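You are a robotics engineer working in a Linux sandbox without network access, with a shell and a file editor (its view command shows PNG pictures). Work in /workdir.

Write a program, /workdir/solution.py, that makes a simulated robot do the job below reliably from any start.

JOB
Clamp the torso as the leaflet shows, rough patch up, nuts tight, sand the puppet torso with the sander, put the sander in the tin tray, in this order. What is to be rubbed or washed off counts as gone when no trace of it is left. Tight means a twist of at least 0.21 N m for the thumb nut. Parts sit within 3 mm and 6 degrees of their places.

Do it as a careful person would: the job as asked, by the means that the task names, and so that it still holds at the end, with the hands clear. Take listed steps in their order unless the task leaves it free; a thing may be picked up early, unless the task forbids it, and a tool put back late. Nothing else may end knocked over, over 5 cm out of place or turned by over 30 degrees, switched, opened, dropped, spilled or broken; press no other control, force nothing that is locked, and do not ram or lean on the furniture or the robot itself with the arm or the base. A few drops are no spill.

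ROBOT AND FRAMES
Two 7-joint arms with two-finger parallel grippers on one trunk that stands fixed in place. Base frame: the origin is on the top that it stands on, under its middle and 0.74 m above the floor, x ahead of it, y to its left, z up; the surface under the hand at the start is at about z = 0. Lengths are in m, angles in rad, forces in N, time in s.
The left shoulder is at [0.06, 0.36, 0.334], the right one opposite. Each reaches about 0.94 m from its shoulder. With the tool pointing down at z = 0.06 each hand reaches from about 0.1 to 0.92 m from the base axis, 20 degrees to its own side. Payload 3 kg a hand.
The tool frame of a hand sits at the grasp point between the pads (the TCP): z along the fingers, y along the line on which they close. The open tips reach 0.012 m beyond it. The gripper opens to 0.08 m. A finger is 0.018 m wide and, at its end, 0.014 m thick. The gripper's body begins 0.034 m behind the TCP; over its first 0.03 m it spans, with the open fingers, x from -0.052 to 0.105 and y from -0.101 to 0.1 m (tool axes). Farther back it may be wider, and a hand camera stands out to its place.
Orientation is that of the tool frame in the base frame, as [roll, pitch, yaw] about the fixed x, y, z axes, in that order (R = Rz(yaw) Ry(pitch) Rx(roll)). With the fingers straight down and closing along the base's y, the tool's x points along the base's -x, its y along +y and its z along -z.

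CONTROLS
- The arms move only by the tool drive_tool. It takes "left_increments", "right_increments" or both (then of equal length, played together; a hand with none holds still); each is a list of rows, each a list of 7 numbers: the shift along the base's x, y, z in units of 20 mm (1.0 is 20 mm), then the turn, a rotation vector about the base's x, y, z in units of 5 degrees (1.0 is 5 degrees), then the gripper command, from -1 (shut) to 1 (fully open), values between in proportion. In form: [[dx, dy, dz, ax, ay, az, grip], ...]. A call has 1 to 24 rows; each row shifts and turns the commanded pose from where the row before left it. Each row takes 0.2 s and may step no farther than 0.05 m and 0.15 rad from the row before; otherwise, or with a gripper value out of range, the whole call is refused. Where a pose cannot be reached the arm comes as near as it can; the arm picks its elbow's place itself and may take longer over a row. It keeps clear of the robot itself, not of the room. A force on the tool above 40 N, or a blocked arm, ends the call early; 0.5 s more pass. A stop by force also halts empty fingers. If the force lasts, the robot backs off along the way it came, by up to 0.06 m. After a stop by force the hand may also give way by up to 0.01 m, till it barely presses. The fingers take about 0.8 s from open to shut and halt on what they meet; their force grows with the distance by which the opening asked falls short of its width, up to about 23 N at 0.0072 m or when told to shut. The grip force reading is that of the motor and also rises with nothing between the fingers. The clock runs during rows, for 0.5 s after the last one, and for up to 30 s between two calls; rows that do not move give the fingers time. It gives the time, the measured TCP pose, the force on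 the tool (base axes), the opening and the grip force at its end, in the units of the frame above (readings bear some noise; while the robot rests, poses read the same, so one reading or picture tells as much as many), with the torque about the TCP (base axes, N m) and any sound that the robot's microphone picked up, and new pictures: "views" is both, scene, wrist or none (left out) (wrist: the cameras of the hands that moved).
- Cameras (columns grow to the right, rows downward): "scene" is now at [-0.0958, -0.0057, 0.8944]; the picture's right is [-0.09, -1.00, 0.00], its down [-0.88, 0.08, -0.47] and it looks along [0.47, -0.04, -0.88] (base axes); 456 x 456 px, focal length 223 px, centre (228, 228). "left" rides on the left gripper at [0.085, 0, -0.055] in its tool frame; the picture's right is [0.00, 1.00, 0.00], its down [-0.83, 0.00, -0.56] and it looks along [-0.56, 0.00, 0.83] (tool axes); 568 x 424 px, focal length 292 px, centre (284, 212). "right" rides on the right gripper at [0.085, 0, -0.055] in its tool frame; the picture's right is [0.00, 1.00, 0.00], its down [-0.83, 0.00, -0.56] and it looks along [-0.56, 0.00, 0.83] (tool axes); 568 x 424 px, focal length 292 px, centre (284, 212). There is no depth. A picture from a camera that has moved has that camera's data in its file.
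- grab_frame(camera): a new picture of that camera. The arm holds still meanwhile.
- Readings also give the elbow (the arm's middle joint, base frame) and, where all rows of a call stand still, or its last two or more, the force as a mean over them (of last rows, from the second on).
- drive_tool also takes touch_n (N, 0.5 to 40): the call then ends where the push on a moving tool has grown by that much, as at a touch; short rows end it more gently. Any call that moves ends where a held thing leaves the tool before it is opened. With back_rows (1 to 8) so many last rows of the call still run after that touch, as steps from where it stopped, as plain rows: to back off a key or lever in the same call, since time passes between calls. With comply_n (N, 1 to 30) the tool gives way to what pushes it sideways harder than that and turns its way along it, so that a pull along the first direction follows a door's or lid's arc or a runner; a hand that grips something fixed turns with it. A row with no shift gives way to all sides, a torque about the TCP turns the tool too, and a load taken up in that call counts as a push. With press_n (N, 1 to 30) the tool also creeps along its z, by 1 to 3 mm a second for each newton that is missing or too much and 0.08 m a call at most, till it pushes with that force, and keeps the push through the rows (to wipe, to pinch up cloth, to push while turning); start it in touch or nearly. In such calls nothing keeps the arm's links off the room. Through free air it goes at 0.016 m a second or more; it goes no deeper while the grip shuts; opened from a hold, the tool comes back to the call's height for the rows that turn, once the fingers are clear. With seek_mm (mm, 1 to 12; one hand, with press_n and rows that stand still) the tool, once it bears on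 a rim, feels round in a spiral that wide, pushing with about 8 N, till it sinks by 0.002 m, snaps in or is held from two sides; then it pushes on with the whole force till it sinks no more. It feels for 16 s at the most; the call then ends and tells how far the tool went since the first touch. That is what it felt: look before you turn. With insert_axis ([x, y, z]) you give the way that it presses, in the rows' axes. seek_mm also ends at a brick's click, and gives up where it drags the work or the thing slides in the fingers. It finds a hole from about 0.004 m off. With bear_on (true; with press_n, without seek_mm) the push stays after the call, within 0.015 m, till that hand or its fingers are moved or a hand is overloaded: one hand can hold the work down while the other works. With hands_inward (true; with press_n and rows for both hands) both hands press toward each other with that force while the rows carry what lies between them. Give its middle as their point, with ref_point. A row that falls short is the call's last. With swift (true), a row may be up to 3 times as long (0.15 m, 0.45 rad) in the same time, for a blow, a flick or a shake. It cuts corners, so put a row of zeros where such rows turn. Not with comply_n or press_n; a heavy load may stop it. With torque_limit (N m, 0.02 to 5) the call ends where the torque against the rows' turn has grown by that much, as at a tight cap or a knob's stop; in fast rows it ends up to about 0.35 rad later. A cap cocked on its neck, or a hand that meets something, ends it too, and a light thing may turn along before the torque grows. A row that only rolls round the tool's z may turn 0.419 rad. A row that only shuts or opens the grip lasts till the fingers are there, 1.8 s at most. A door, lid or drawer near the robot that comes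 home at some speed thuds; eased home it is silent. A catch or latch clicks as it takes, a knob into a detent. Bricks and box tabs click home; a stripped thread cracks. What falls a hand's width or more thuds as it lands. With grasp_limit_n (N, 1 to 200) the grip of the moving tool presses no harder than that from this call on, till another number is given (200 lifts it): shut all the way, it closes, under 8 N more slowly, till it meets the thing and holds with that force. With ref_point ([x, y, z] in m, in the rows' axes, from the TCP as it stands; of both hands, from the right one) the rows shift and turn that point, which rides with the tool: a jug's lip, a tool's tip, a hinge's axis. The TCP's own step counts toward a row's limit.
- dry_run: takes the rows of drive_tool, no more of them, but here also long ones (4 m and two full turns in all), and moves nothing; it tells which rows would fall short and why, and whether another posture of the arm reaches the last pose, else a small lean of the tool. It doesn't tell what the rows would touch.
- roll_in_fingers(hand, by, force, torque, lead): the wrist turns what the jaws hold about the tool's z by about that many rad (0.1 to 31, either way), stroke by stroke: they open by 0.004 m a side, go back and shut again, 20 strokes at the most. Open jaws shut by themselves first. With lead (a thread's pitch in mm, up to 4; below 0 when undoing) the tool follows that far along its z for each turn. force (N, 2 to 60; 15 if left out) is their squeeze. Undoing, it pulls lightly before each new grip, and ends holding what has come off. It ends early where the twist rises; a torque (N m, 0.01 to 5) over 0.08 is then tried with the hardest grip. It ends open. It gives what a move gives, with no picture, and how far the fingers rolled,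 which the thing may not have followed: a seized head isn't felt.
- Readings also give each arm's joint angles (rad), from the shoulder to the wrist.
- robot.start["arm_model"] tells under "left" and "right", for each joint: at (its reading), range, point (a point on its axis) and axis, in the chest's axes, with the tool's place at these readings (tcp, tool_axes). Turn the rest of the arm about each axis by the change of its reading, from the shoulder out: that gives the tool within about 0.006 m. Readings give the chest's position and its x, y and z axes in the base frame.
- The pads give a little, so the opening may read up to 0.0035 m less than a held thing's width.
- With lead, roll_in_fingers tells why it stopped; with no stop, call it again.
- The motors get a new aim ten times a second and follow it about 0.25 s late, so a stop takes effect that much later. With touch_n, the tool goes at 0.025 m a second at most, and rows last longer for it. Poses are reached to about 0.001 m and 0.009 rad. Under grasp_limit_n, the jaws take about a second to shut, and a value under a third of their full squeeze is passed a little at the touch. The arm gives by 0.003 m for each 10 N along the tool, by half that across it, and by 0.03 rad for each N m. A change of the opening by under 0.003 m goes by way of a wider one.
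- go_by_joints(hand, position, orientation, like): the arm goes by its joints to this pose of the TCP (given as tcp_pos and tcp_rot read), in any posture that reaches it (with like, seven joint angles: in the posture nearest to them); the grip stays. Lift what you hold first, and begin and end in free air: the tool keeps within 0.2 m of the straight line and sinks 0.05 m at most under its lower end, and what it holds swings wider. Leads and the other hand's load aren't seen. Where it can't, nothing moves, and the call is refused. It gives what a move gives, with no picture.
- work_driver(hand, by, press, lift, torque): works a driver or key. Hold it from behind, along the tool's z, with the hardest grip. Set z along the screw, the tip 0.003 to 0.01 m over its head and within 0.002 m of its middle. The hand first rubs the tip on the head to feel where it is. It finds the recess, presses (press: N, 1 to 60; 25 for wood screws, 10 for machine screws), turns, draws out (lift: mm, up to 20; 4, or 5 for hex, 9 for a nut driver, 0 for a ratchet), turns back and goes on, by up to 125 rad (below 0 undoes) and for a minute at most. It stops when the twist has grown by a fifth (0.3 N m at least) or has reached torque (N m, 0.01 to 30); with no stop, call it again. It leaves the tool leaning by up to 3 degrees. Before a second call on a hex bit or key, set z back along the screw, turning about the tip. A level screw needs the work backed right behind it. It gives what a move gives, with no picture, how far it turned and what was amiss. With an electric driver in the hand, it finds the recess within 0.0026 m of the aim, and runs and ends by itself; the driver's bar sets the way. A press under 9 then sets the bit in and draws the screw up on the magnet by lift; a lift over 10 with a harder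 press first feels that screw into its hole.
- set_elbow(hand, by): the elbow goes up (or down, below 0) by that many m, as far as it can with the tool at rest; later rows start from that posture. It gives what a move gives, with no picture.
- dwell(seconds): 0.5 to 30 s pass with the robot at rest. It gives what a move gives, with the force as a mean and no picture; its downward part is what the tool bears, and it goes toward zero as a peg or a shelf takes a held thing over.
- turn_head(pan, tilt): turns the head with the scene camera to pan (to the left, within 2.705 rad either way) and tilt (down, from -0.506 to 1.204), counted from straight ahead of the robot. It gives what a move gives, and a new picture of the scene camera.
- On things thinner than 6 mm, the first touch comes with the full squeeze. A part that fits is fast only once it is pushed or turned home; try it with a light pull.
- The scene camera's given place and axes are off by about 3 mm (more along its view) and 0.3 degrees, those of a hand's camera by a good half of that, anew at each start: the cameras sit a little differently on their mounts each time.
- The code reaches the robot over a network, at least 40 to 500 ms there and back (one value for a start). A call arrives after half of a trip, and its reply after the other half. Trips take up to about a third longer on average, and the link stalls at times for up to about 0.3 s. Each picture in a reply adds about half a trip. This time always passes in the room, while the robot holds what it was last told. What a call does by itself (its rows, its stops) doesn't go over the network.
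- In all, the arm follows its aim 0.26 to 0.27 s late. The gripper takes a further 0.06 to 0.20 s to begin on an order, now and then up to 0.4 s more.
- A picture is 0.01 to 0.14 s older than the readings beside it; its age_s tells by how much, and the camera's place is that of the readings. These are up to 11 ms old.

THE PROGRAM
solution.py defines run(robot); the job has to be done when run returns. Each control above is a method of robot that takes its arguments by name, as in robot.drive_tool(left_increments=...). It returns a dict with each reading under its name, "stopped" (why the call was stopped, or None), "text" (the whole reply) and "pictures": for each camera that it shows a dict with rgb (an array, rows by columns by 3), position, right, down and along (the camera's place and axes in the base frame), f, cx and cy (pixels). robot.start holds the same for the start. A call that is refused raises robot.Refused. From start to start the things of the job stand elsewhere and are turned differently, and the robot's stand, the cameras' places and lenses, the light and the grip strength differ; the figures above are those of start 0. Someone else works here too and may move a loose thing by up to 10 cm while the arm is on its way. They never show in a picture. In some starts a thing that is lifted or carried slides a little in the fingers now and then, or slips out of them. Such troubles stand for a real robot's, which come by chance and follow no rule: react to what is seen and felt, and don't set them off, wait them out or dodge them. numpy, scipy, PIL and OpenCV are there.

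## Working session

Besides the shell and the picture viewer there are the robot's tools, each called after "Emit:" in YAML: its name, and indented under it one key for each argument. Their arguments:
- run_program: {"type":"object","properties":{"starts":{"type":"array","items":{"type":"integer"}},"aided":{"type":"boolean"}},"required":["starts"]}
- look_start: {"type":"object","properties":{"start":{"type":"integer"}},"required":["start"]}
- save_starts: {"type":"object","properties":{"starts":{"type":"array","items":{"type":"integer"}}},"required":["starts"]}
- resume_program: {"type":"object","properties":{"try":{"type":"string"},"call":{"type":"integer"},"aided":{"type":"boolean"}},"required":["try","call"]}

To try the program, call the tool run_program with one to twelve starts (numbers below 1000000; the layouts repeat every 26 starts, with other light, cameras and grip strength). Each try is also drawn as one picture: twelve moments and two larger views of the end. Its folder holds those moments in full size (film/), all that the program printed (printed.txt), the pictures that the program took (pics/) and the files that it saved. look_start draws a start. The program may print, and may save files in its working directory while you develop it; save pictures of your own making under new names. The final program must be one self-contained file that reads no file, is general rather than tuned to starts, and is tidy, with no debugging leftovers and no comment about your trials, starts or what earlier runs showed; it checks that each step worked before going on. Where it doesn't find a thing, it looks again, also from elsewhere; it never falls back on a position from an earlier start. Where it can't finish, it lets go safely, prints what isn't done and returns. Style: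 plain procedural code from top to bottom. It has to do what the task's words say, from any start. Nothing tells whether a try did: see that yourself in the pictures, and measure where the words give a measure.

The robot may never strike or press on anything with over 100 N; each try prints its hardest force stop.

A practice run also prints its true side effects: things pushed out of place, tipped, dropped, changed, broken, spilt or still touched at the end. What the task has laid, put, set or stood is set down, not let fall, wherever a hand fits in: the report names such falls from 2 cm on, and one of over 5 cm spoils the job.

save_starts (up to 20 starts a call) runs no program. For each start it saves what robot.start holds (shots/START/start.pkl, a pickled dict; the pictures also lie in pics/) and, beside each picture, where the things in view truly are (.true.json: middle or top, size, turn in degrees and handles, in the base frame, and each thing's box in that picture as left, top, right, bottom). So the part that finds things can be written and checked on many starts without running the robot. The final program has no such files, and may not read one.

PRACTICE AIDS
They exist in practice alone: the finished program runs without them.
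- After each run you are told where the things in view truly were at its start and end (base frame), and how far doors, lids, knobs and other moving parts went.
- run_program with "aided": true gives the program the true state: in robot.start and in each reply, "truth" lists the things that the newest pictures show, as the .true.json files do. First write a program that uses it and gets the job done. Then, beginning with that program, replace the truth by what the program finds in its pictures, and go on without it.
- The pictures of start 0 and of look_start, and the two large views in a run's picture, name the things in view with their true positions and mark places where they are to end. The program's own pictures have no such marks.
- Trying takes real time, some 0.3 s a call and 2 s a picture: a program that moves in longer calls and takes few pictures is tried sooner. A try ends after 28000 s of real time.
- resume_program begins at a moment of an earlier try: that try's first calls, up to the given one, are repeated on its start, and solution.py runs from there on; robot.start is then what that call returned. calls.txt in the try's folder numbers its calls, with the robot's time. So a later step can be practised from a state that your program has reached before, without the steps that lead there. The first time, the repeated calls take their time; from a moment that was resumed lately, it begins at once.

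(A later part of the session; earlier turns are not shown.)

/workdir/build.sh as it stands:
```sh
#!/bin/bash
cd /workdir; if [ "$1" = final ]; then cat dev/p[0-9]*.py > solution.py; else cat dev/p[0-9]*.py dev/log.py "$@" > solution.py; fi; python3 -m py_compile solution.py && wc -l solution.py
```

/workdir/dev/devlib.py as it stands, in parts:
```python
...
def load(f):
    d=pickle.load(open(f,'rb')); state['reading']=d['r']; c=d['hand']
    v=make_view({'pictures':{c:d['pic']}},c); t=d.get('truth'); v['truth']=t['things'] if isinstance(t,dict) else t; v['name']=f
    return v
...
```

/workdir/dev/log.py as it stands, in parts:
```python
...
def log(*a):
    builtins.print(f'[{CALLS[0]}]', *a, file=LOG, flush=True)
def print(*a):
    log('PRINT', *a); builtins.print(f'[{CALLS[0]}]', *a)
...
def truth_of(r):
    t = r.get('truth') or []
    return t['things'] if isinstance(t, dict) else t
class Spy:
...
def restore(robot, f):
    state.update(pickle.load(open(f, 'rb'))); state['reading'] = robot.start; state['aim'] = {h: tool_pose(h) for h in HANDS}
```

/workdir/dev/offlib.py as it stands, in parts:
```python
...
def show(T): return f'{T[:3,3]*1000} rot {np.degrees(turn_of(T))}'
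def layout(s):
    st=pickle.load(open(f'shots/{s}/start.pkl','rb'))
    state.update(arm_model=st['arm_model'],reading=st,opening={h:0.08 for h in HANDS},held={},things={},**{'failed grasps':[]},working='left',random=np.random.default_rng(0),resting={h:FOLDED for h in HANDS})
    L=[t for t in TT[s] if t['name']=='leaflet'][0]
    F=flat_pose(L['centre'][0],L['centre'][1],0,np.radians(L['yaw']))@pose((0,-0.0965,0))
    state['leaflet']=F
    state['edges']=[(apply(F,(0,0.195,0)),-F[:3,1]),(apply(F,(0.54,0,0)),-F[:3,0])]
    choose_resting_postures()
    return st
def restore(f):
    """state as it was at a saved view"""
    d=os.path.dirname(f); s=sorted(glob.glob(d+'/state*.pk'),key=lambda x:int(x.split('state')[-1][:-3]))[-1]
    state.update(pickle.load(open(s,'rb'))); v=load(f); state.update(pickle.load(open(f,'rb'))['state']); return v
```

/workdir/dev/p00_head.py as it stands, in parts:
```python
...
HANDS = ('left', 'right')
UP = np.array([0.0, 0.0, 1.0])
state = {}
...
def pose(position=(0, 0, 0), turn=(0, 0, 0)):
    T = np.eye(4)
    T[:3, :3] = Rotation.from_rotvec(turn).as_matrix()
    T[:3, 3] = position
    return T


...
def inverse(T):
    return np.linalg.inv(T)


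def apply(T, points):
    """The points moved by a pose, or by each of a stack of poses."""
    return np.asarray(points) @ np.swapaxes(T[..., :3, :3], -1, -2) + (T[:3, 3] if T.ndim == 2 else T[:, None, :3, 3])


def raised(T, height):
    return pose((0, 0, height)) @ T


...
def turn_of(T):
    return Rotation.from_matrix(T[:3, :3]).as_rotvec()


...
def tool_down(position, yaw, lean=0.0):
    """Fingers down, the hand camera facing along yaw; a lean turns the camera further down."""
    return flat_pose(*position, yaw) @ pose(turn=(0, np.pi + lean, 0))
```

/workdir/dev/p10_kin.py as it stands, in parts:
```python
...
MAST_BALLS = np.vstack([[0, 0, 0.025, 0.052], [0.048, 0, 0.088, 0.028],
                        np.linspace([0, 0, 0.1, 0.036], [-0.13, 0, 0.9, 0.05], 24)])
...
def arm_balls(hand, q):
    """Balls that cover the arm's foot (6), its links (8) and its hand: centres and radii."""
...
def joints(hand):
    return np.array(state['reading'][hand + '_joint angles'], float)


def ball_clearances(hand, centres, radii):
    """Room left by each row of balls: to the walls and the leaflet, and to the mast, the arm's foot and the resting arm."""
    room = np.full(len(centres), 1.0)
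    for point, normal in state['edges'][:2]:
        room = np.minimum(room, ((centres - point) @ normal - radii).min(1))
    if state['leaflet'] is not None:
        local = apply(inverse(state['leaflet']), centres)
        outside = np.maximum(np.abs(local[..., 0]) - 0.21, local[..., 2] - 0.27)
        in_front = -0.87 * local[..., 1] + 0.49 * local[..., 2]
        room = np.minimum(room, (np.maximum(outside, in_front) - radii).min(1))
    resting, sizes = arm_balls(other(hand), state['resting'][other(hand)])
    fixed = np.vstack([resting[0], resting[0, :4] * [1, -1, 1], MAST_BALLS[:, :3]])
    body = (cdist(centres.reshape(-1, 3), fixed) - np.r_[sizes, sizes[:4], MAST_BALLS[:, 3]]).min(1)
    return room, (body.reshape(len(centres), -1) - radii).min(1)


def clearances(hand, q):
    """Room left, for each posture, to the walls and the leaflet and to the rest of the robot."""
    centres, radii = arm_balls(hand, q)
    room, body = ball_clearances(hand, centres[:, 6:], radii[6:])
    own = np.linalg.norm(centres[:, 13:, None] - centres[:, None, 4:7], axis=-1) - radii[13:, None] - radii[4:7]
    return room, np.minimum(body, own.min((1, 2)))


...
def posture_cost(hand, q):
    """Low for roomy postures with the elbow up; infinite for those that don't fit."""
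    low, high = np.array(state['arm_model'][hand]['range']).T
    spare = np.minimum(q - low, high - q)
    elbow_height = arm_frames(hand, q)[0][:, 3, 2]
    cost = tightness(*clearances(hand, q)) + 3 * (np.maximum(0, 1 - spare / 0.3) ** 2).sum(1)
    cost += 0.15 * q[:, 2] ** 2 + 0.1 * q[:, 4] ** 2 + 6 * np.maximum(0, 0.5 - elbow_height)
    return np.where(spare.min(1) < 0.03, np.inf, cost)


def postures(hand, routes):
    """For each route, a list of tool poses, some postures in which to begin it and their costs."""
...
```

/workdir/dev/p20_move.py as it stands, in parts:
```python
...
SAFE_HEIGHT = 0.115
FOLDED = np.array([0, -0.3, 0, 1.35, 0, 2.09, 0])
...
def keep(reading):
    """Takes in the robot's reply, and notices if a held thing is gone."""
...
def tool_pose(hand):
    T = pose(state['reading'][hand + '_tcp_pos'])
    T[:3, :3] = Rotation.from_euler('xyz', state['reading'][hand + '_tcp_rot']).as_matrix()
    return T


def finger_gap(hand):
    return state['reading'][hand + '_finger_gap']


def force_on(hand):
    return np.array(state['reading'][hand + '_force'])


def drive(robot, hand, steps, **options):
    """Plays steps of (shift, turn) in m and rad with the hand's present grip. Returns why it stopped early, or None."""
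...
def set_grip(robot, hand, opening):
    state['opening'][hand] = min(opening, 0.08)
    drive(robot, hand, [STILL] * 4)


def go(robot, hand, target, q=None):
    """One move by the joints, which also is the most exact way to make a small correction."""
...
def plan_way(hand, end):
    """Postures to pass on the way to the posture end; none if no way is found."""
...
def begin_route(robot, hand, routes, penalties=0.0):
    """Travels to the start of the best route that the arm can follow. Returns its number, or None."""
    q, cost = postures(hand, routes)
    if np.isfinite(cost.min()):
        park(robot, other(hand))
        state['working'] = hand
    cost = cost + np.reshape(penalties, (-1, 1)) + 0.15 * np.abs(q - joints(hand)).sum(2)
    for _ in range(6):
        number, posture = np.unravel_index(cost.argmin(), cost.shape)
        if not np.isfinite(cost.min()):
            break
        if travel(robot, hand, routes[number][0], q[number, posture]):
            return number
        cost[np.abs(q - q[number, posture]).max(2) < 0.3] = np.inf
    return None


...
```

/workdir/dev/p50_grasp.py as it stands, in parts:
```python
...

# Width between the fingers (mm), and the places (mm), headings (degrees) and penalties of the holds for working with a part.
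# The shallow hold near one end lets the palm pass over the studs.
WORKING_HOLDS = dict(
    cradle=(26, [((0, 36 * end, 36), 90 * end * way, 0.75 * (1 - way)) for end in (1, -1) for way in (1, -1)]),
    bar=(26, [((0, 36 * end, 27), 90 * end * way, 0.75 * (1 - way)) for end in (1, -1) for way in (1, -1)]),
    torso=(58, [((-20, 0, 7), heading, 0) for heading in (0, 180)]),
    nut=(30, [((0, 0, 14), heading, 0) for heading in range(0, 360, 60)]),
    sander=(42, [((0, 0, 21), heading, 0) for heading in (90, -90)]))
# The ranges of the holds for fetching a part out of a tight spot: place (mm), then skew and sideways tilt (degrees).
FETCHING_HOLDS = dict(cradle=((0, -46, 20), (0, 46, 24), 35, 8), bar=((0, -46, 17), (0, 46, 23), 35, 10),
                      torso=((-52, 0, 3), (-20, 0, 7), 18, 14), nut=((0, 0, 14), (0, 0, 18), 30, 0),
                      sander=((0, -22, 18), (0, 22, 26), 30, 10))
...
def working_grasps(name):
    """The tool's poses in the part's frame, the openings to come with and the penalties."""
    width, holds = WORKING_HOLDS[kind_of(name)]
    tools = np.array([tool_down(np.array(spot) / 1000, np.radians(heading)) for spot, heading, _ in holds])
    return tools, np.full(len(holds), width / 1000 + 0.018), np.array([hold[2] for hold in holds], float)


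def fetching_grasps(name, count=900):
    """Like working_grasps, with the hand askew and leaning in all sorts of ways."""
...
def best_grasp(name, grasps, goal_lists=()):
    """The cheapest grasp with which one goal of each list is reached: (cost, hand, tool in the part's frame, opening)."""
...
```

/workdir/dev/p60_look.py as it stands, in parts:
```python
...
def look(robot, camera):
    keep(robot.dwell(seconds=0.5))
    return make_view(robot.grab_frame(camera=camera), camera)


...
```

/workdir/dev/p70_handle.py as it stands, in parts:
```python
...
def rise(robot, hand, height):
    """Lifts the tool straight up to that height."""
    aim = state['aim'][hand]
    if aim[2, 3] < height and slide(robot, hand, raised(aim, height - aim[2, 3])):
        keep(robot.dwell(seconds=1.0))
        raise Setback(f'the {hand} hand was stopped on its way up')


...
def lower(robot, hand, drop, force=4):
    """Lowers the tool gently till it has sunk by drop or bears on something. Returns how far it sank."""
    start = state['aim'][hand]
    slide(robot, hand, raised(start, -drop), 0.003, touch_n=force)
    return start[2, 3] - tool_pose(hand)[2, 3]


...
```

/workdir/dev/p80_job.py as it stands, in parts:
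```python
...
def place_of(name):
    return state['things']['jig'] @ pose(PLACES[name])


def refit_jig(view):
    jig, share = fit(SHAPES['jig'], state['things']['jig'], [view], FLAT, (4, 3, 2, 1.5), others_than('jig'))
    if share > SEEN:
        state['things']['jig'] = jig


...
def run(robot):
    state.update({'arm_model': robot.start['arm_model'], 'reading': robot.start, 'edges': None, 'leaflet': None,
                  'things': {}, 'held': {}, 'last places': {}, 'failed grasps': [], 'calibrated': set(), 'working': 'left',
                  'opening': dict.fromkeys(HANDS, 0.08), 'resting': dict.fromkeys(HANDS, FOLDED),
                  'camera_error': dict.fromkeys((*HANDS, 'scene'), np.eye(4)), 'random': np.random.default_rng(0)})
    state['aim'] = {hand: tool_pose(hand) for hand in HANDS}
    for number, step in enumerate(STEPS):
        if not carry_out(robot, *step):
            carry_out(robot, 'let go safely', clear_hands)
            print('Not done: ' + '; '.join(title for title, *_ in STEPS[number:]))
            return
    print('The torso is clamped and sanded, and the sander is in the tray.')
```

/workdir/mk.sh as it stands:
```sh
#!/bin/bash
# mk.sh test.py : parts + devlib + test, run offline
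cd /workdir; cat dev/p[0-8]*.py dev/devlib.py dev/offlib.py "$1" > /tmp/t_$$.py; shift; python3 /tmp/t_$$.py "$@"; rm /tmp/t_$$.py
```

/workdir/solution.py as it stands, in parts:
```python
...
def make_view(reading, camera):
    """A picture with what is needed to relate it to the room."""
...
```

```bash
cd /workdir && for s in 6 8 10 11; do echo "=== $s"; awk '/run the first nut down/,/sand the rough/' runs/035_start$s/log.txt | grep -v "best_grasp\|refit\|search\| v0\|go_by\|calibrate" | grep "roll\|=====\|PRINT\|check" | cut -c1-250; done
```

```text
=== 6
[199] ===== run the first nut down t 384.1 cpu 46
[200]   roll_ r {'by': 20, 'torque': 0.32} [315.4  67.4  96.5] F [-0.1  0.1  0.1] gap 47.8 fingers rolled: 16.232 / strokes: 6 
[201]   roll_ r {'by': 20, 'torque': 0.32} [316.1  66.9  92.6] F [-0.5 -0.4 -0.4] gap 47.8 fingers rolled: 15.708 / strokes: 6 
[202]   roll_ r {'by': 20, 'torque': 0.32} [315.2  67.9  90.5] F [-0.7  0.7 -0.2] gap 47.6 fingers rolled: 7.226 / strokes: 6 / stopped: the twist at the wrist rose to the torque asked for 
[205] check first nut 0.91 [-44.7 -41.5  78.5] r[  0.    0.  -22.1] err [-0.3 -0.1  1.1] yaw -121/88.0 tilt 0/0
[205] ===== start the second nut t 581.5 cpu 46
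[238] ===== run the second nut down t 648.5 cpu 50
[239]   roll_ l {'by': 20, 'torque': 0.32} [398.2  53.8  97.7] F [-0.3 -0.2  0.9] gap 48.3 fingers rolled: 16.406 / strokes: 6 
[240]   roll_ l {'by': 20, 'torque': 0.32} [398.3  54.2  95.6] F [-0.7  0.6  0.2] gap 48.2 fingers rolled: 16.232 / strokes: 6 
[241]   roll_ l {'by': 20, 'torque': 0.32} [398.4  53.7  96.4] F [0.6 0.  0.2] gap 48.6 fingers rolled: 10.385 / strokes: 9 / stopped: the twist at the wrist rose to the torque asked for 
[244] check second nut 0.44 [-45.4  41.8  78.2] r[ 0.   0.  11.8] err [0.8 0.7 0.7] yaw -88/-58.0 tilt 0/0
[244] ===== tighten the first nut t 863.6 cpu 50
[252]   roll_ l {'by': 4, 'torque': 0.45} [315.3  68.8  94.5] F [-0.1 -1.1  0.5] gap 48.3 fingers rolled: 3.997 / strokes: 2 
[254]   roll_ l {'by': 20, 'torque': 0.32} [315.4  67.3  92.1] F [-0.3 -0.2 -0.1] gap 31.3 stopped: the force on the tool passed its limit at 40 N (the readings are from after the stop) 
[254] PRINT Setback in "tighten the first nut": turning the nut was cut short: the force on the tool passed its limit at 40 N (the readings are from after the stop); the commanded pose is now the measured one
[266]   roll_ l {'by': 4, 'torque': 0.45} [315.4  68.   95. ] F [-0.5  0.  -0.2] gap 48.2 fingers rolled: 3.997 / strokes: 2 
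[268]   roll_ l {'by': 20, 'torque': 0.32} [315.6  67.6  95.3] F [0.9 0.5 0.3] gap 48.0 fingers rolled: 10.612 / strokes: 6 
[269]   roll_ l {'by': 20, 'torque': 0.32} [315.9  67.5  98.6] F [ 0.2  0.6 -0.2] gap 47.8 fingers rolled: 13.422 / strokes: 7 
[270]   roll_ l {'by': 20, 'torque': 0.32} [316.2  66.6 104.3] F [ 0.2 -1.   0.1] gap 47.8 fingers rolled: 15.01 / strokes: 6 
[271]   roll_ l {'by': 20, 'torque': 0.32} [315.2  67.2 104.5] F [-0.1  0.1  0.7] gap 46.9 fingers rolled: 4.276 / strokes: 4 / stopped: the twist at the wrist rose to the torque asked for 
[274] check first nut 0.9 [-44.9 -41.3  77.8] r[  0.    0.  -38.4] err [1.5 0.6 0.4] yaw -138/72.0 tilt 0/0
[274] ===== tighten the second nut t 1197.8 cpu 52
[284]   roll_ l {'by': 4, 'torque': 0.45} [396.8  54.8  93.8] F [ 0.4 -0.1  0.4] gap 48.4 fingers rolled: 3.997 / strokes: 2 
[286]   roll_ l {'by': 20, 'torque': 0.32} [398.2  53.7  92.6] F [ 0.2 -0.2 -0.7] gap 47.8 fingers rolled: 2.461 / strokes: 3 / stopped: the twist at the wrist rose to the torque asked for 
[289] check second nut 0.87 [-45.1  42.8  78.2] r[0. 0. 4.] err [1.7 0.4 0.7] yaw -95/-65.0 tilt 0/0
[289] ===== sand the rough patch t 1260.1 cpu 53
=== 8
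[275] ===== run the first nut down t 486.0 cpu 96
[276]   roll_ l {'by': 20, 'torque': 0.32} [ 315.6 -144.6   97. ] F [ 0.1 -0.8  0.1] gap 48.3 fingers rolled: 19.897 / strokes: 7 
[277]   roll_ l {'by': 20, 'torque': 0.32} [ 315.2 -145.    94.7] F [0.1 0.  0.9] gap 48.3 fingers rolled: 15.708 / strokes: 6 
[278]   roll_ l {'by': 20, 'torque': 0.32} [ 314.2 -145.7   95.9] F [-0.5  0.5  0.2] gap 48.5 fingers rolled: 3.665 / strokes: 4 / stopped: the twist at the wrist rose to the torque asked for 
[281] check first nut 0.93 [-45.2 -41.5  78.7] r[ 0.   0.  41.9] err [0.2 0.9 1.2] yaw -57/93.0 tilt 0/0
[281] ===== start the second nut t 656.7 cpu 96
[334] ===== run the second nut down t 775.4 cpu 133
[335]   roll_ r {'by': 20, 'torque': 0.32} [ 398.  -159.2   97.3] F [0.9 0.1 0.7] gap 48.3 fingers rolled: 17.802 / strokes: 7 
[336]   roll_ r {'by': 20, 'torque': 0.32} [ 398.3 -158.5   95.1] F [ 0.1 -0.5 -0.9] gap 48.3 fingers rolled: 15.882 / strokes: 6 
[337]   roll_ r {'by': 20, 'torque': 0.32} [ 398.5 -159.7   94.8] F [-0.1  0.5 -0.4] gap 49.2 fingers rolled: 2.618 / strokes: 3 / stopped: the twist at the wrist rose to the torque asked for 
[340] check second nut 0.68 [-45.1  42.5  80.4] r[  0.    0.  -14.6] err [0.2 1.5 2.9] yaw -114/-24.0 tilt 0/0
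[340] ===== tighten the first nut t 941.1 cpu 133
[356]   roll_ l {'by': 4, 'torque': 0.45} [ 315.3 -143.4   94.1] F [ 0.9 -0.1  0.6] gap 48.1 fingers rolled: 3.997 / strokes: 2 
[358]   roll_ l {'by': 20, 'torque': 0.32} [ 315.8 -144.9   97.3] F [ 0.5 -0.5 -0.8] gap 48.0 fingers rolled: 10.821 / strokes: 8 
[359]   roll_ l {'by': 20, 'torque': 0.32} [ 316.1 -144.7  101.7] F [0.  0.5 0.3] gap 48.4 fingers rolled: 12.078 / strokes: 8 / stopped: it turns too hard, or the strokes slip, at about 0.31 N m 
[362] check first nut 0.96 [-44.6 -41.6  78.4] r[ 0.   0.  27.4] err [0.2 0.7 1. ] yaw -72/79.0 tilt 0/0
[362] ===== tighten the second nut t 1134.0 cpu 134
[377]   roll_ r {'by': 4, 'torque': 0.45} [ 398.3 -159.7   95.2] F [-0.3  0.3  0.2] gap 48.1 fingers rolled: 3.997 / strokes: 3 
[379]   roll_ r {'by': 20, 'torque': 0.32} [ 398.  -158.9   95.5] F [ 0.6  1.  -0.3] gap 48.1 fingers rolled: 11.641 / strokes: 7 
[380]   roll_ r {'by': 20, 'torque': 0.32} [ 398.6 -160.5   97.9] F [ 0.4 -0.2  0.7] gap 47.9 fingers rolled: 13.09 / strokes: 7 
[381]   roll_ r {'by': 20, 'torque': 0.32} [ 398.3 -158.    97.2] F [1.  0.7 0.8] gap 47.6 fingers rolled: 6.964 / strokes: 6 / stopped: the twist at the wrist rose to the torque asked for 
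[384] check second nut 0.89 [-44.2  41.9  77.4] r[  0.   0. -29.] err [ 0.6 -0.1 -0.1] yaw -128/-39.0 tilt 0/0
[384] ===== sand the rough patch t 1378.1 cpu 136
=== 10
[207] ===== run the first nut down t 312.3 cpu 53
[208]   roll_ l {'by': 20, 'torque': 0.32} [315.4  67.2  94.8] F [1.2 0.3 0.1] gap 47.8 fingers rolled: 18.5 / strokes: 7 
[209]   roll_ l {'by': 20, 'torque': 0.32} [315.4  67.2  93.5] F [-0.6  0.1  0. ] gap 47.8 fingers rolled: 15.882 / strokes: 6 
[210]   roll_ l {'by': 20, 'torque': 0.32} [315.2  67.5  94. ] F [ 0.   0.8 -0.2] gap 47.8 fingers rolled: 3.718 / strokes: 5 / stopped: the twist at the wrist rose to the torque asked for 
[213] check first nut 0.32 [-45.9 -41.6  77.9] r[ 0.   0.  14.6] err [0.6 1.6 0.4] yaw -85/125.0 tilt 0/0
[213] ===== start the second nut t 489.0 cpu 54
[246] ===== run the second nut down t 537.9 cpu 58
[247]   roll_ r {'by': 20, 'torque': 0.32} [398.1  53.3  94.8] F [-0.4  0.6 -0.7] gap 48.0 fingers rolled: 17.977 / strokes: 7 
[248]   roll_ r {'by': 20, 'torque': 0.32} [397.7  54.3  90.9] F [ 0.  -0.5  0.8] gap 48.1 fingers rolled: 15.708 / strokes: 6 
[249]   roll_ r {'by': 20, 'torque': 0.32} [398.3  53.8  90.1] F [-0.6  0.1 -0.1] gap 48.1 fingers rolled: 3.194 / strokes: 4 / stopped: the twist at the wrist rose to the torque asked for 
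[252] check second nut 0.9 [-44.4  41.9  78.6] r[ 0.   0.  -1.8] err [-0.6 -1.9  1.2] yaw -101/-71.0 tilt 0/0
[252] ===== tighten the first nut t 707.2 cpu 59
[267]   roll_ l {'by': 4, 'torque': 0.45} [314.9  67.3  93.6] F [-0.4 -0.1 -0.4] gap 48.4 fingers rolled: 3.997 / strokes: 2 
[269]   roll_ l {'by': 20, 'torque': 0.32} [315.5  67.2  91.3] F [-0.3 -0.2 -0.1] gap 48.0 fingers rolled: 3.124 / strokes: 4 / stopped: the twist at the wrist rose to the torque asked for 
[272] check first nut 0.46 [-45.5 -42.4  77.9] r[0.  0.  5.7] err [1.  1.4 0.5] yaw -94/116.0 tilt 0/0
[272] ===== tighten the second nut t 790.6 cpu 60
[281]   roll_ l {'by': 4, 'torque': 0.45} [397.2  53.   94.8] F [ 0.   0.7 -0.8] gap 48.1 fingers rolled: 3.997 / strokes: 2 
[283]   roll_ l {'by': 20, 'torque': 0.32} [397.9  53.7  92.7] F [-0.6  0.2  0. ] gap 48.0 fingers rolled: 1.466 / strokes: 3 / stopped: the twist at the wrist rose to the torque asked for 
[286] check second nut 0.83 [-45.5  43.4  77.8] r[ 0.   0.  -1.8] err [1.3 0.7 0.4] yaw -101/-71.0 tilt 0/0
[286] ===== sand the rough patch t 844.2 cpu 61
=== 11
[170] ===== run the first nut down t 310.5 cpu 39
[171]   roll_ l {'by': 20, 'torque': 0.32} [315.7  66.9  96. ] F [-0.7 -0.8  0.7] gap 48.3 fingers rolled: 15.882 / strokes: 6 
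[172]   roll_ l {'by': 20, 'torque': 0.32} [315.5  67.8  94.4] F [-0.2 -0.3 -0.2] gap 48.3 fingers rolled: 16.406 / strokes: 6 
[173]   roll_ l {'by': 20, 'torque': 0.32} [315.   67.5  93.4] F [ 0.2  0.3 -0.1] gap 48.5 fingers rolled: 5.009 / strokes: 4 / stopped: the twist at the wrist rose to the torque asked for 
[176] check first nut 0.87 [-44.4 -41.6  78.2] r[  0.    0.  -15.6] err [0.8 0.7 0.8] yaw -115/95.0 tilt 0/0
[176] ===== start the second nut t 482.9 cpu 40
[199] ===== run the second nut down t 525.8 cpu 45
[200]   roll_ l {'by': 20, 'torque': 0.32} [398.2  53.6  94.9] F [ 0.1  0.1 -0.3] gap 47.9 fingers rolled: 15.882 / strokes: 6 
[201]   roll_ l {'by': 20, 'torque': 0.32} [398.1  53.2  91.3] F [-0.4 -0.4  0.4] gap 47.9 fingers rolled: 16.406 / strokes: 6 
[202]   roll_ l {'by': 20, 'torque': 0.32} [415.5  71.4  90.3] F [ 0.3  0.9 -1.3] gap 0.0 stopped: the force on the tool passed its limit at 40 N (the readings are from after the stop) 
[202] PRINT Setback in "run the second nut down": turning the nut was cut short: the force on the tool passed its limit at 40 N (the readings are from after the stop); the commanded pose is now the measured one
[213]   roll_ l {'by': 20, 'torque': 0.32} [398.2  53.3 100.6] F [ 0.9  0.8 -0.3] gap 48.2 fingers rolled: 1.972 / strokes: 4 / stopped: the twist at the wrist rose to the torque asked for 
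[216] check second nut 0.91 [-45.4  41.4  78.7] r[ 0.   0.  25.2] err [-0.4  1.2  1.3] yaw -74/-164.0 tilt 0/0
[216] ===== tighten the first nut t 760.0 cpu 46
[224]   roll_ l {'by': 4, 'torque': 0.45} [314.3  67.3  95.4] F [-1.   0.6  0.6] gap 48.1 fingers rolled: 3.997 / strokes: 2 
[226]   roll_ l {'by': 20, 'torque': 0.32} [313.7  66.6  96.9] F [-0.1  0.3 -0.3] gap 48.4 fingers rolled: 10.629 / strokes: 8 
[227]   roll_ l {'by': 20, 'torque': 0.32} [315.5  66.5  99.7] F [-0.6  0.1  0. ] gap 48.2 fingers rolled: 7.505 / strokes: 5 / stopped: the twist at the wrist rose to the torque asked for 
[230] check first nut 0.91 [-44.6 -41.1  78. ] r[ 0.   0.  28.4] err [0.5 0.3 0.5] yaw -71/80.0 tilt 0/0
[230] ===== tighten the second nut t 913.7 cpu 47
[239]   roll_ l {'by': 4, 'torque': 0.45} [399.3  53.3  94.8] F [0.4 0.1 0.4] gap 48.1 fingers rolled: 3.997 / strokes: 3 
[241]   roll_ l {'by': 20, 'torque': 0.32} [398.3  52.6  92.8] F [-0.5  0.5  0. ] gap 48.0 fingers rolled: 1.1 / strokes: 3 / stopped: the twist at the wrist rose to the torque asked for 
[244] check second nut 0.91 [-45.7  41.4  78.2] r[ 0.   0.  24.1] err [-0.3  1.1  0.7] yaw -75/-165.0 tilt 0/0
[244] ===== sand the rough patch t 981.6 cpu 48
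```

```bash
cd /workdir && awk '/start the second nut/,0' runs/035_start9/log.txt | cut -c1-220 | head -50; grep -c REFUSED runs/035_start*/log.txt; grep -h REFUSED runs/035_start*/log.txt | cut -d' ' -f2- | sort | uniq -c
```

```text
[143] ===== start the second nut t 390.8 cpu 35
[143] best_grasp second nut n=6 cost inf left
[143] best_grasp second nut n=900 cost 6.0 left
[146] REFUSED go_by_joints it found no way there; nothing moved
[148] REFUSED go_by_joints it found no way there; nothing moved
[148] REFUSED go_by_joints it found no way there; nothing moved
[149] REFUSED go_by_joints it found no way there; nothing moved
[149] PRINT Setback in "start the second nut": the left arm found no way to the second nut
[150]   drive l  [ 236.2 -364.8  151.5] F [1.  1.  0.4] gap 61.5  
[151]   drive r  [ 386.7 -523.3  716.1] F [-0.1  0.1  0.3] gap 79.9  
[151] best_grasp second nut n=6 cost inf left
[151] best_grasp second nut n=900 cost 6.1 left
[151] REFUSED go_by_joints it found no way there; nothing moved
[151] REFUSED go_by_joints it found no way there; nothing moved
[151] PRINT Setback in "start the second nut": the left arm found no way to the second nut
[152]   drive l  [ 236.2 -364.8  151.4] F [-0.5 -1.7  0.6] gap 75.7  
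[153]   drive r  [ 386.8 -523.3  716.1] F [-0.2  0.6  0.7] gap 79.9  
[153] best_grasp second nut n=6 cost inf left
[153] best_grasp second nut n=900 cost 6.0 left
[153] REFUSED go_by_joints it found no way there; nothing moved
[153] REFUSED go_by_joints it found no way there; nothing moved
[153] PRINT Setback in "start the second nut": the left arm found no way to the second nut
[154]   drive l  [ 236.2 -364.8  151.4] F [-1.2 -0.6  0.5] gap 79.7  
[155]   drive r  [ 386.8 -523.3  716.1] F [-0.3  0.7 -1. ] gap 79.9  
[155] best_grasp second nut n=6 cost inf left
[155] best_grasp second nut n=900 cost 6.0 left
[155] REFUSED go_by_joints it found no way there; nothing moved
[155] REFUSED go_by_joints it found no way there; nothing moved
[155] REFUSED go_by_joints it found no way there; nothing moved
[155] REFUSED go_by_joints it found no way there; nothing moved
[155] PRINT Setback in "start the second nut": the left arm found no way to the second nut
[156]   drive l  [ 236.2 -364.8  151.4] F [ 0.7 -0.2  0. ] gap 79.7  
[157]   drive r  [ 386.8 -523.3  716.1] F [ 0.6  0.  -0.6] gap 79.9  
[157] best_grasp second nut n=6 cost inf left
[157] best_grasp second nut n=900 cost 6.1 left
[157] REFUSED go_by_joints it found no way there; nothing moved
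[157] REFUSED go_by_joints it found no way there; nothing moved
[157] REFUSED go_by_joints it found no way there; nothing moved
[157] REFUSED go_by_joints it found no way there; nothing moved
[157] PRINT Setback in "start the second nut": the left arm found no way to the second nut
[158]   drive l  [ 236.1 -364.8  151.4] F [ 1.4 -0.9  0. ] gap 79.7  
[159]   drive r  [ 386.8 -523.3  716.1] F [ 0.5  0.  -0.7] gap 79.9  
[159] best_grasp second nut n=6 cost inf left
[159] best_grasp second nut n=900 cost 6.1 left
[159] REFUSED go_by_joints it found no way there; nothing moved
[159] REFUSED go_by_joints it found no way there; nothing moved
[159] REFUSED go_by_joints it found no way there; nothing moved
[159] REFUSED go_by_joints it found no way there; nothing moved
[159] PRINT Setback in "start the second nut": the left arm found no way to the second nut
[159] ===== let go safely t 426.5 cpu 49
runs/035_start10/log.txt:1
runs/035_start11/log.txt:0
runs/035_start12/log.txt:0
runs/035_start2/log.txt:0
runs/035_start3/log.txt:6
runs/035_start4/log.txt:0
runs/035_start6/log.txt:0
runs/035_start7/log.txt:0
runs/035_start8/log.txt:6
runs/035_start9/log.txt:20
     33 REFUSED go_by_joints it found no way there; nothing moved
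```

```bash
cd /workdir && cat > dev/r3.py <<'EOF'
def run(robot):
    restore(robot, '/workdir/runs/035_start9/state143.pk'); hand = 'left'; state['opening'][hand] = 0.06
    np.set_printoptions(precision=2, suppress=True)
    P = builtins.print
    P('now', show(tool_pose(hand)), joints(hand), clearances(hand, joints(hand)), 'other', joints('right'))
    name = 'second nut'
    for k in range(3):
        cost, h, grasp, opening = best_grasp(name, fetching_grasps(name))
        target = state['things'][name] @ grasp
        route = [raised(target, SAFE_HEIGHT + 0.02), target]
        q, c = postures(h, [route]); c = c + 0.15 * np.abs(q - joints(h)).sum(2); q = q[0, c.argmin()]
        P(h, cost, show(route[0]), q, clearances(h, q), 'way', len(plan_way(h, q)))
        start = tool_pose(h); T = route[0]
        shift, turn = T[:3, 3] - start[:3, 3], turn_of(T @ inverse(start))
        r = robot.dry_run(left_increments=[[*(shift / 0.02 / 6), *(np.degrees(turn) / 5 / 6), 0.5]] * 6)
        P(r['text'][:600])
        P('go', go(robot, h, T, q), show(tool_pose(h)))
        P('go unlike', end=' ')
        try:
            r = robot.go_by_joints(hand=h, position=T[:3, 3].tolist(), orientation=Rotation.from_matrix(T[:3, :3]).as_euler('xyz').tolist()); keep(r); P(joints(h))
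        except robot.Refused as e: P(e)
    v = make_view(keep(robot.turn_head(pan=-0.9, tilt=1.15)), 'scene')
    import PIL.Image; PIL.Image.fromarray(v['rgb']).save('head.png')
EOF
./build.sh dev/r3.py
```

```text
1508 solution.py
```

Emit:
resume_program:
  try: "035_start9"
  call: 150

```text
start 9: the program ran to its end; ended at 406 s after 10 calls; force stops 0; side effects: none; picture: runs/036_start9/film.png
truly, at the start (base frame, m): waist cradle middle [0.384, 0.132, 0.017], turned 45.0 degrees; puppet torso middle [0.504, 0.254, 0.032], turned -91.0 degrees; clamp bar middle [0.292, -0.247, 0.013], turned 57.0 degrees; thumb nut middle [0.13, -0.081, 0.009], turned -151.0 degrees; thumb nut middle [0.226, -0.376, 0.009], turned 154.0 degrees; sander middle [0.431, -0.257, 0.016], turned -29.0 degrees; jig tray top [0.421, -0.409, 0.004], turned -138.0 degrees; torso rest middle [0.517, 0.235, 0.014], turned -81.0 degrees; leaflet middle [0.625, -0.13, 0.133], turned -99.0 degrees; tin tray middle [0.421, -0.409, 0.009], turned -138.0 degrees
truly, at the end (base frame, m): waist cradle middle [0.357, -0.01, 0.035], turned 80.0 degrees; puppet torso middle [0.349, -0.06, 0.052], turned -99.0 degrees; clamp bar middle [0.357, -0.011, 0.065], turned 81.0 degrees; thumb nut middle [0.315, -0.003, 0.086], turned -151.0 degrees; sander middle [0.431, -0.257, 0.016], turned -29.0 degrees; jig tray top [0.421, -0.409, 0.004], turned -138.0 degrees; tin tray middle [0.421, -0.409, 0.009], turned -138.0 degrees
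now [ 235.9 -364.4  151.2] r[173.47  16.21 -34.3 ] [ 0.95  0.91  0.45  1.25  0.04  1.08 -1.73] (array([0.18]), array([0.02])) other [-0.44 -0.3  -0.01  1.35 -0.01  2.09  0.  ]
left 6.056340681122459 [ 223.59 -377.    152.72] r[170.79  23.6  -38.13] [ 1.18  0.88  0.13  1.23  0.39  1.09 -1.8 ] (array([0.17]), array([0.01])) way 1
every row is in reach
go False [ 235.9 -364.4  151.2] r[173.47  16.21 -34.3 ]
go unlike [ 0.74  1.07  0.83  1.23 -0.3   1.08 -1.49]
left 6.136308865170003 [ 223.59 -377.    150.55] r[176.    10.11 -30.34] [ 1.04  0.95  0.37  1.16  0.04  1.14 -1.77] (array([0.16]), array([0.01])) way 1
every row is in reach
go False [ 223.9 -376.6  152.5] r[170.97  23.37 -38.07]
go unlike [ 0.64  1.7   1.77  1.07 -1.44  1.61 -1.32]
left 6.096561878983741 [ 223.59 -377.    152.34] r[169.85  27.72 -37.14] [ 1.1   0.88  0.24  1.26  0.29  1.03 -1.71] (array([0.18]), array([0.01])) way 0
every row is in reach
go False [ 224.1 -376.3  149.7] r[176.18   9.91 -30.62]
go unlike [ 0.54  1.67  1.67  1.19 -1.31  1.44 -1.12]
```

```bash
cd /workdir && cat > dev/t32.py <<'EOF'
layout(9); state['resting']['right']=np.array([-0.44,-0.3,-0.01,1.35,-0.01,2.09,0])
for tag,q in [('ok',[0.95,0.91,0.45,1.25,0.04,1.08,-1.73]),('ref',[1.18,0.88,0.13,1.23,0.39,1.09,-1.8]),('ok',[0.74,1.07,0.83,1.23,-0.3,1.08,-1.49]),('ref',[1.04,0.95,0.37,1.16,0.04,1.14,-1.77]),('ok',[0.64,1.7,1.77,1.07,-1.44,1.61,-1.32]),('ref',[1.1,0.88,0.24,1.26,0.29,1.03,-1.71])]:
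    c,r=arm_balls('left',np.array(q)); c=c[0]; o,s=arm_balls('right',state['resting']['right']); o=np.vstack([o[0],MAST_BALLS[:,:3]]); s=np.r_[s,MAST_BALLS[:,3]]
    D=cdist(c,o)-r[:,None]-s; D[:6]=9
    idx=np.argsort(D.ravel())[:4]
    print(tag,[(int(i//D.shape[1]),int(i%D.shape[1]),round(float(D.ravel()[i])*1000)) for i in idx], c[13], c[-1])
print(o[:14], len(r))
EOF
./mk.sh dev/t32.py; grep -n -B3 -A3 REFUSED runs/035_start8/log.txt | cut -c1-160 | head -40
```

```text
ok [(13, 5, 27), (27, 2, 54), (24, 3, 61), (12, 5, 65)] [ 0.2832 -0.2668  0.3512] [ 0.3317 -0.3456  0.3957]
ref [(13, 5, 6), (27, 2, 32), (12, 5, 39), (27, 1, 46)] [ 0.2637 -0.2762  0.3482] [ 0.3259 -0.3481  0.3871]
ok [(13, 5, 34), (27, 2, 37), (27, 1, 50), (24, 3, 53)] [ 0.2907 -0.2671  0.338 ] [ 0.3293 -0.3476  0.3888]
ref [(13, 5, 11), (12, 5, 43), (27, 2, 45), (24, 3, 51)] [ 0.2695 -0.2838  0.3465] [ 0.3135 -0.3659  0.3897]
ok [(27, 2, 39), (13, 5, 42), (24, 3, 45), (24, 2, 49)] [ 0.3012 -0.2836  0.3348] [ 0.3081 -0.3693  0.3911]
ref [(13, 5, 11), (27, 2, 36), (12, 5, 47), (27, 1, 49)] [ 0.2682 -0.2706  0.3437] [ 0.3279 -0.3423  0.3866]
[[ 0.0601 -0.36    0.0441]
 [ 0.0601 -0.36    0.0841]
 [ 0.0601 -0.36    0.1241]
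 [ 0.0601 -0.36    0.2341]
 [ 0.0345 -0.4143  0.3341]
 [ 0.0857 -0.3057  0.3341]
 [ 0.0319 -0.3467  0.4347]
 [ 0.0038 -0.3335  0.5354]
 [-0.0244 -0.3202  0.636 ]
 [ 0.0466 -0.3545  0.6604]
 [ 0.1122 -0.3864  0.726 ]
 [ 0.1779 -0.4183  0.7917]
 [ 0.2436 -0.4502  0.8574]
 [ 0.3092 -0.4821  0.923 ]] 31
123-[144] ===== put the bar over the torso t 236.7 cpu 38
124-[144] best_grasp bar n=4 cost inf left
125-[144] best_grasp bar n=900 cost 4.0 left
126:[145] REFUSED go_by_joints it found no way there; nothing moved
127:[146] REFUSED go_by_joints it found no way there; nothing moved
128:[146] REFUSED go_by_joints it found no way there; nothing moved
129:[147] REFUSED go_by_joints it found no way there; nothing moved
130:[147] REFUSED go_by_joints it found no way there; nothing moved
131:[147] REFUSED go_by_joints it found no way there; nothing moved
132-[147] PRINT Setback in "put the bar over the torso": the left arm found no way to the bar
133-[148]   drive l  [ 288.2 -303.4  144.8] F [ 0.2 -0.1 -0.3] gap 80.0  
134-[149]   drive l  [ 288.2 -303.4  144.8] F [ 0.5  0.4 -0.1] gap 80.0  
```

View /workdir/runs/036_start9/head.png

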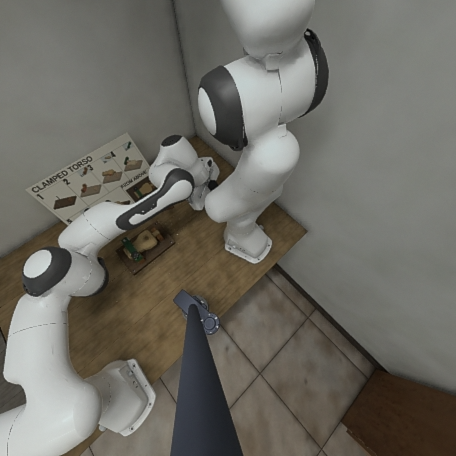

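```bash
cd /workdir && cp -r dev /tmp/dev_backup_ctx3 && python3 - <<'EOF'
import re
def sub(f, a, b, n=1):
    s = open(f).read(); assert s.count(a) >= 1, (f, a); open(f, 'w').write(s.replace(a, b) if n == 0 else s.replace(a, b, n))
sub('dev/p10_kin.py', "np.r_[sizes, sizes[:4], MAST_BALLS[:, 3]]", "np.r_[sizes[:4], sizes[4:] + 0.018, sizes[:4], MAST_BALLS[:, 3]]")
sub('dev/p10_kin.py', """    return np.where(spare.min(1) < 0.03, np.inf, cost)""", """    for refused in state['refused postures'][hand]:
        cost += 12 * (np.abs(q - refused).max(1) < 0.3)
    return np.where(spare.min(1) < 0.03, np.inf, cost)""")
sub('dev/p20_move.py', """            return number
        cost[""", """            return number
        state['refused postures'][hand].append(q[number, posture])
        cost[""")
sub('dev/p80_job.py', "'resting': dict.fromkeys(HANDS, FOLDED),", "'resting': dict.fromkeys(HANDS, FOLDED),\n                  'refused postures': {hand: [] for hand in HANDS},")
sub('dev/offlib.py', "**{'failed grasps':[]}", "**{'failed grasps':[],'refused postures':{h:[] for h in HANDS}}")
sub('dev/offlib.py', "state.update(pickle.load(open(s,'rb')));", "state['refused postures']={h:[] for h in HANDS}; state.update(pickle.load(open(s,'rb')));")
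sub('dev/log.py', "    state.update(pickle.load(open(f, 'rb')));", "    state['refused postures'] = {h: [] for h in HANDS}; state.update(pickle.load(open(f, 'rb')));")
# torso grasp with lean
sub('dev/p50_grasp.py', """# Width between the fingers (mm), and the places (mm), headings (degrees) and penalties of the holds for working with a part.
# The shallow hold near one end lets the palm pass over the studs.
WORKING_HOLDS = dict(
    cradle=(26, [((0, 36 * end, 36), 90 * end * way, 0.75 * (1 - way)) for end in (1, -1) for way in (1, -1)]),
    bar=(26, [((0, 36 * end, 27), 90 * end * way, 0.75 * (1 - way)) for end in (1, -1) for way in (1, -1)]),
    torso=(58, [((-20, 0, 7), heading, 0) for heading in (0, 180)]),
    nut=(30, [((0, 0, 14), heading, 0) for heading in range(0, 360, 60)]),
    sander=(42, [((0, 0, 21), heading, 0) for heading in (90, -90)]))""",
"""# Width between the fingers (mm), and the holds for working with a part: place (mm), heading and lean (degrees), penalty.
# The shallow holds, and the lean on the torso, keep the palm off the studs.
WORKING_HOLDS = dict(
    cradle=(26, [((0, 36 * end, 36), 90 * end * way, 0, 0.75 * (1 - way)) for end in (1, -1) for way in (1, -1)]),
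    bar=(26, [((0, 36 * end, 27), 90 * end * way, 0, 0.75 * (1 - way)) for end in (1, -1) for way in (1, -1)]),
    torso=(58, [((-22, 0, 7), 0, 10, 0), ((-22, 0, 7), 180, -10, 0)]),
    nut=(30, [((0, 0, 14), heading, 0, 0) for heading in range(0, 360, 60)]),
    sander=(42, [((0, 0, 21), heading, 0, 0) for heading in (90, -90)]))""")
sub('dev/p50_grasp.py', """np.radians(heading)) for spot, heading, _ in holds])
    return tools, np.full(len(holds), width / 1000 + 0.018), np.array([hold[2] for hold in holds], float)""",
"""*np.radians(angles)) for spot, *angles, _ in holds])
    return tools, np.full(len(holds), width / 1000 + 0.018), np.array([hold[-1] for hold in holds], float)""")
sub('dev/p50_grasp.py', "torso=((-52, 0, 3), (-20, 0, 7), 18, 14)", "torso=((-52, 0, 3), (-23, 0, 7), 18, 14)")
EOF
cat > dev/r4.py <<'EOF'
def run(robot):
    robot = Spy(robot)
    restore(robot, '/workdir/runs/035_start6/state199.pk'); hand = 'right'; state['opening'][hand] = 0
    np.set_printoptions(precision=2, suppress=True)
    P = builtins.print
    name = 'first nut'
    set_grip(robot, hand, 0.046); rise(robot, hand, 0.14)
    def routes():
        tools = [tool_down(apply(place_of(name), (0, 0, 0.0165)), yaw) for yaw in np.arange(12) * np.pi / 6]
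        return [[raised(T, 0.05), *[T @ pose(turn=(0, 0, 0.9 * k)) for k in range(4)]] for T in tools]
    P([postures(h, routes())[1].min(1) for h in HANDS])
    n = begin_route(robot, hand, routes())
    refit_jig(look(robot, hand))
    T = routes()[n][1]
    go(robot, hand, raised(T, 0.02)); P(lower(robot, hand, 0.02)); go(robot, hand, T); q = joints(hand)
    def rd(): r = state['reading']; return f"pos {(tool_pose(hand)[:3,3]-T[:3,3])*1000} turned {turn_of(inverse(T) @ tool_pose(hand))[2]:.2f} F {force_on(hand)} tq {np.array(r[hand+'_ft_torque'])} gap {finger_gap(hand)*1000:.1f} grip {r[hand+'_gripper_force']} t {r['time_s']}"
    def yaw():
        t = truth_of(robot.grab_frame(camera=hand)); return [(x['yaw'], x['centre'][2]) for x in t if x['name'] == 'thumb nut' and x['centre'][2] > 0.05]
    for k in range(20):
        set_grip(robot, hand, 0); f0 = force_on(hand)
        s = drive(robot, hand, [(np.zeros(3), -2.7 / 7 * UP)] * 7, torque_limit=0.15, **({'press_n': 3} if k < 2 else {}))
        P(k, f0, rd(), s)
        if s: P(yaw())
        set_grip(robot, hand, 0.046)
        go(robot, hand, T, q)
        if s: break
    for limit in (0.2, 0.25, 0.3, 0.3, 0.35, 0.35, 0.4, 0.4, 0.3, 0.45, 0.5):
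        set_grip(robot, hand, 0)
        s = drive(robot, hand, [(np.zeros(3), -0.05 * UP)] * 24, torque_limit=limit)
        P(limit, rd(), bool(s), yaw())
        set_grip(robot, hand, 0.046)
        go(robot, hand, T, q)
    P(yaw())
EOF
./build.sh dev/r4.py
```

```text
1522 solution.py
```

Emit:
resume_program:
  try: "035_start6"
  call: 199
  aided: true

```text
start 6: the program ran to its end; ended at 673 s after 122 calls; force stops 4, the hardest at 58 N; side effects: none; picture: runs/037_start6/film.png
truly, at the start (base frame, m): waist cradle middle [0.173, 0.091, 0.017], turned 169.0 degrees; puppet torso middle [0.429, 0.239, 0.03], turned 121.0 degrees; clamp bar middle [0.187, -0.198, 0.013], turned -113.0 degrees; thumb nut middle [0.209, -0.001, 0.009], turned 131.0 degrees; thumb nut middle [0.252, -0.149, 0.009], turned -67.0 degrees; sander middle [0.368, -0.204, 0.016], turned 2.0 degrees; jig tray top [0.44, -0.345, 0.004], turned -120.0 degrees; leaflet middle [0.625, -0.059, 0.133], turned -99.0 degrees; torso rest middle [0.439, 0.248, 0.014], turned -131.0 degrees; tin tray middle [0.44, -0.345, 0.009], turned -120.0 degrees
truly, at the end (base frame, m): waist cradle middle [0.356, 0.06, 0.035], turned 81.0 degrees; puppet torso middle [0.348, 0.008, 0.052], turned -99.0 degrees; clamp bar middle [0.356, 0.06, 0.065], turned -100.0 degrees; thumb nut middle [0.315, 0.067, 0.086], turned 91.0 degrees; thumb nut middle [0.252, -0.149, 0.009], turned -67.0 degrees; sander middle [0.368, -0.204, 0.016], turned 2.0 degrees; jig tray top [0.44, -0.345, 0.004], turned -120.0 degrees; torso rest middle [0.432, 0.242, 0.014], turned -129.0 degrees; leaflet middle [0.625, -0.059, 0.133], turned -99.0 degrees; tin tray middle [0.44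, -0.345, 0.009], turned -120.0 degrees
 tq [-0.02  0.04 -0.06] gap 30.7 grip 36.0 t 472.8 None
7 [1.8 2.3 0.3] pos [ 1.19 -0.08  0.  ] turned 2.70 F [4.2 1.1 0.2] tq [-0.03  0.08 -0.06] gap 30.6 grip 35.5 t 483.8 None
8 [ 3.1 -0.2 -0.7] pos [ 1.29  0.02 -0.4 ] turned 2.71 F [ 2.8  0.6 -0.1] tq [ 0.01  0.03 -0.03] gap 30.5 grip 35.1 t 494.8 None
9 [ 3.3  2.6 -0.6] pos [ 1.19  0.02 -0.1 ] turned 2.70 F [ 3.2  0.  -0.2] tq [ 0.02 -0.07  0.02] gap 31.0 grip 35.7 t 506.3 None
10 [ 1.9  1.6 -0.3] pos [ 1.29  0.02 -0.4 ] turned 2.70 F [ 1.8 -0.6  0.1] tq [-0.01  0.02  0.  ] gap 30.9 grip 36.0 t 517.6 None
11 [ 2.3 -0.5 -0.1] pos [ 1.09 -0.08 -0.4 ] turned 2.70 F [3.7 4.8 0.7] tq [-0.01  0.    0.  ] gap 30.7 grip 36.0 t 528.7 None
12 [ 2.   2.2 -0.9] pos [ 0.89  0.12 -0.1 ] turned 2.70 F [2.2 0.3 0.4] tq [ 0.04 -0.02  0.03] gap 30.8 grip 35.8 t 540.2 None
13 [ -6.2 -25.5   3.4] pos [-12.21 -24.28  -9.3 ] turned 1.36 F [-1.2 -4.3  0.6] tq [-0.03  0.   -0.01] gap 0.0 grip 26.5 t 549.5 stopped in row 3 (right hand): the torque grew by the amount asked; the commanded pose is now the measured one
[(164.0, 0.087)]
0.2 pos [-10.31 -26.28  -7.8 ] turned 1.39 F [-0.4 -1.8  0.1] tq [-0.03 -0.01  0.03] gap 0.0 grip 27.7 t 564.2 True [(125.0, 0.086)]
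0.25 pos [ -5.01 -28.88  -5.1 ] turned 1.40 F [-0.5 -3.7  1.7] tq [0.03 0.05 0.02] gap 0.0 grip 28.2 t 578.7 True [(147.0, 0.087)]
0.3 pos [1.09 0.02 0.4 ] turned 0.28 F [ 0.3 -0.5  1.9] tq [-0.01  0.22 -0.13] gap 30.5 grip 36.0 t 590.6 True [(97.0, 0.086)]
0.3 pos [0.59 0.32 0.5 ] turned 0.03 F [1.4 0.3 0.3] tq [ 0.01  0.08 -0.22] gap 30.9 grip 35.9 t 598.5 True [(98.0, 0.086)]
0.35 pos [0.49 0.82 0.5 ] turned 0.03 F [-0.2  0.8  0.7] tq [-0.09  0.21 -0.25] gap 30.6 grip 36.0 t 606.3 True [(100.0, 0.086)]
0.35 pos [0.59 0.82 0.5 ] turned 0.19 F [ 0.2  1.2 -0.2] tq [ 0.06 -0.14 -0.16] gap 31.1 grip 35.9 t 615.1 True [(100.0, 0.086)]
0.4 pos [0.59 0.42 0.5 ] turned 0.22 F [0.3 0.8 0.8] tq [ 0.01 -0.12 -0.14] gap 31.0 grip 36.2 t 624.6 True [(99.0, 0.086)]
0.4 pos [0.79 0.52 0.4 ] turned 0.24 F [ 1.2  0.9 -0.6] tq [-0.01 -0.16 -0.1 ] gap 30.6 grip 36.2 t 633.8 True [(98.0, 0.086)]
0.3 pos [0.49 0.62 0.6 ] turned 0.03 F [-0.4 -1.5  2.5] tq [-0.02  0.14 -0.2 ] gap 30.7 grip 36.6 t 641.5 True [(100.0, 0.086)]
0.45 pos [0.59 1.22 0.5 ] turned 0.28 F [0.4 0.5 1.8] tq [ 0.    0.18 -0.07] gap 30.8 grip 36.2 t 651.1 True [(97.0, 0.086)]
0.5 pos [ 0.19 -0.88  0.3 ] turned 1.18 F [ 0.1 -1.9  1.8] tq [0.01 0.09 0.58] gap 30.9 grip 36.2 t 666.4 False [(91.0, 0.086)]
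[(91.0, 0.086)]
```

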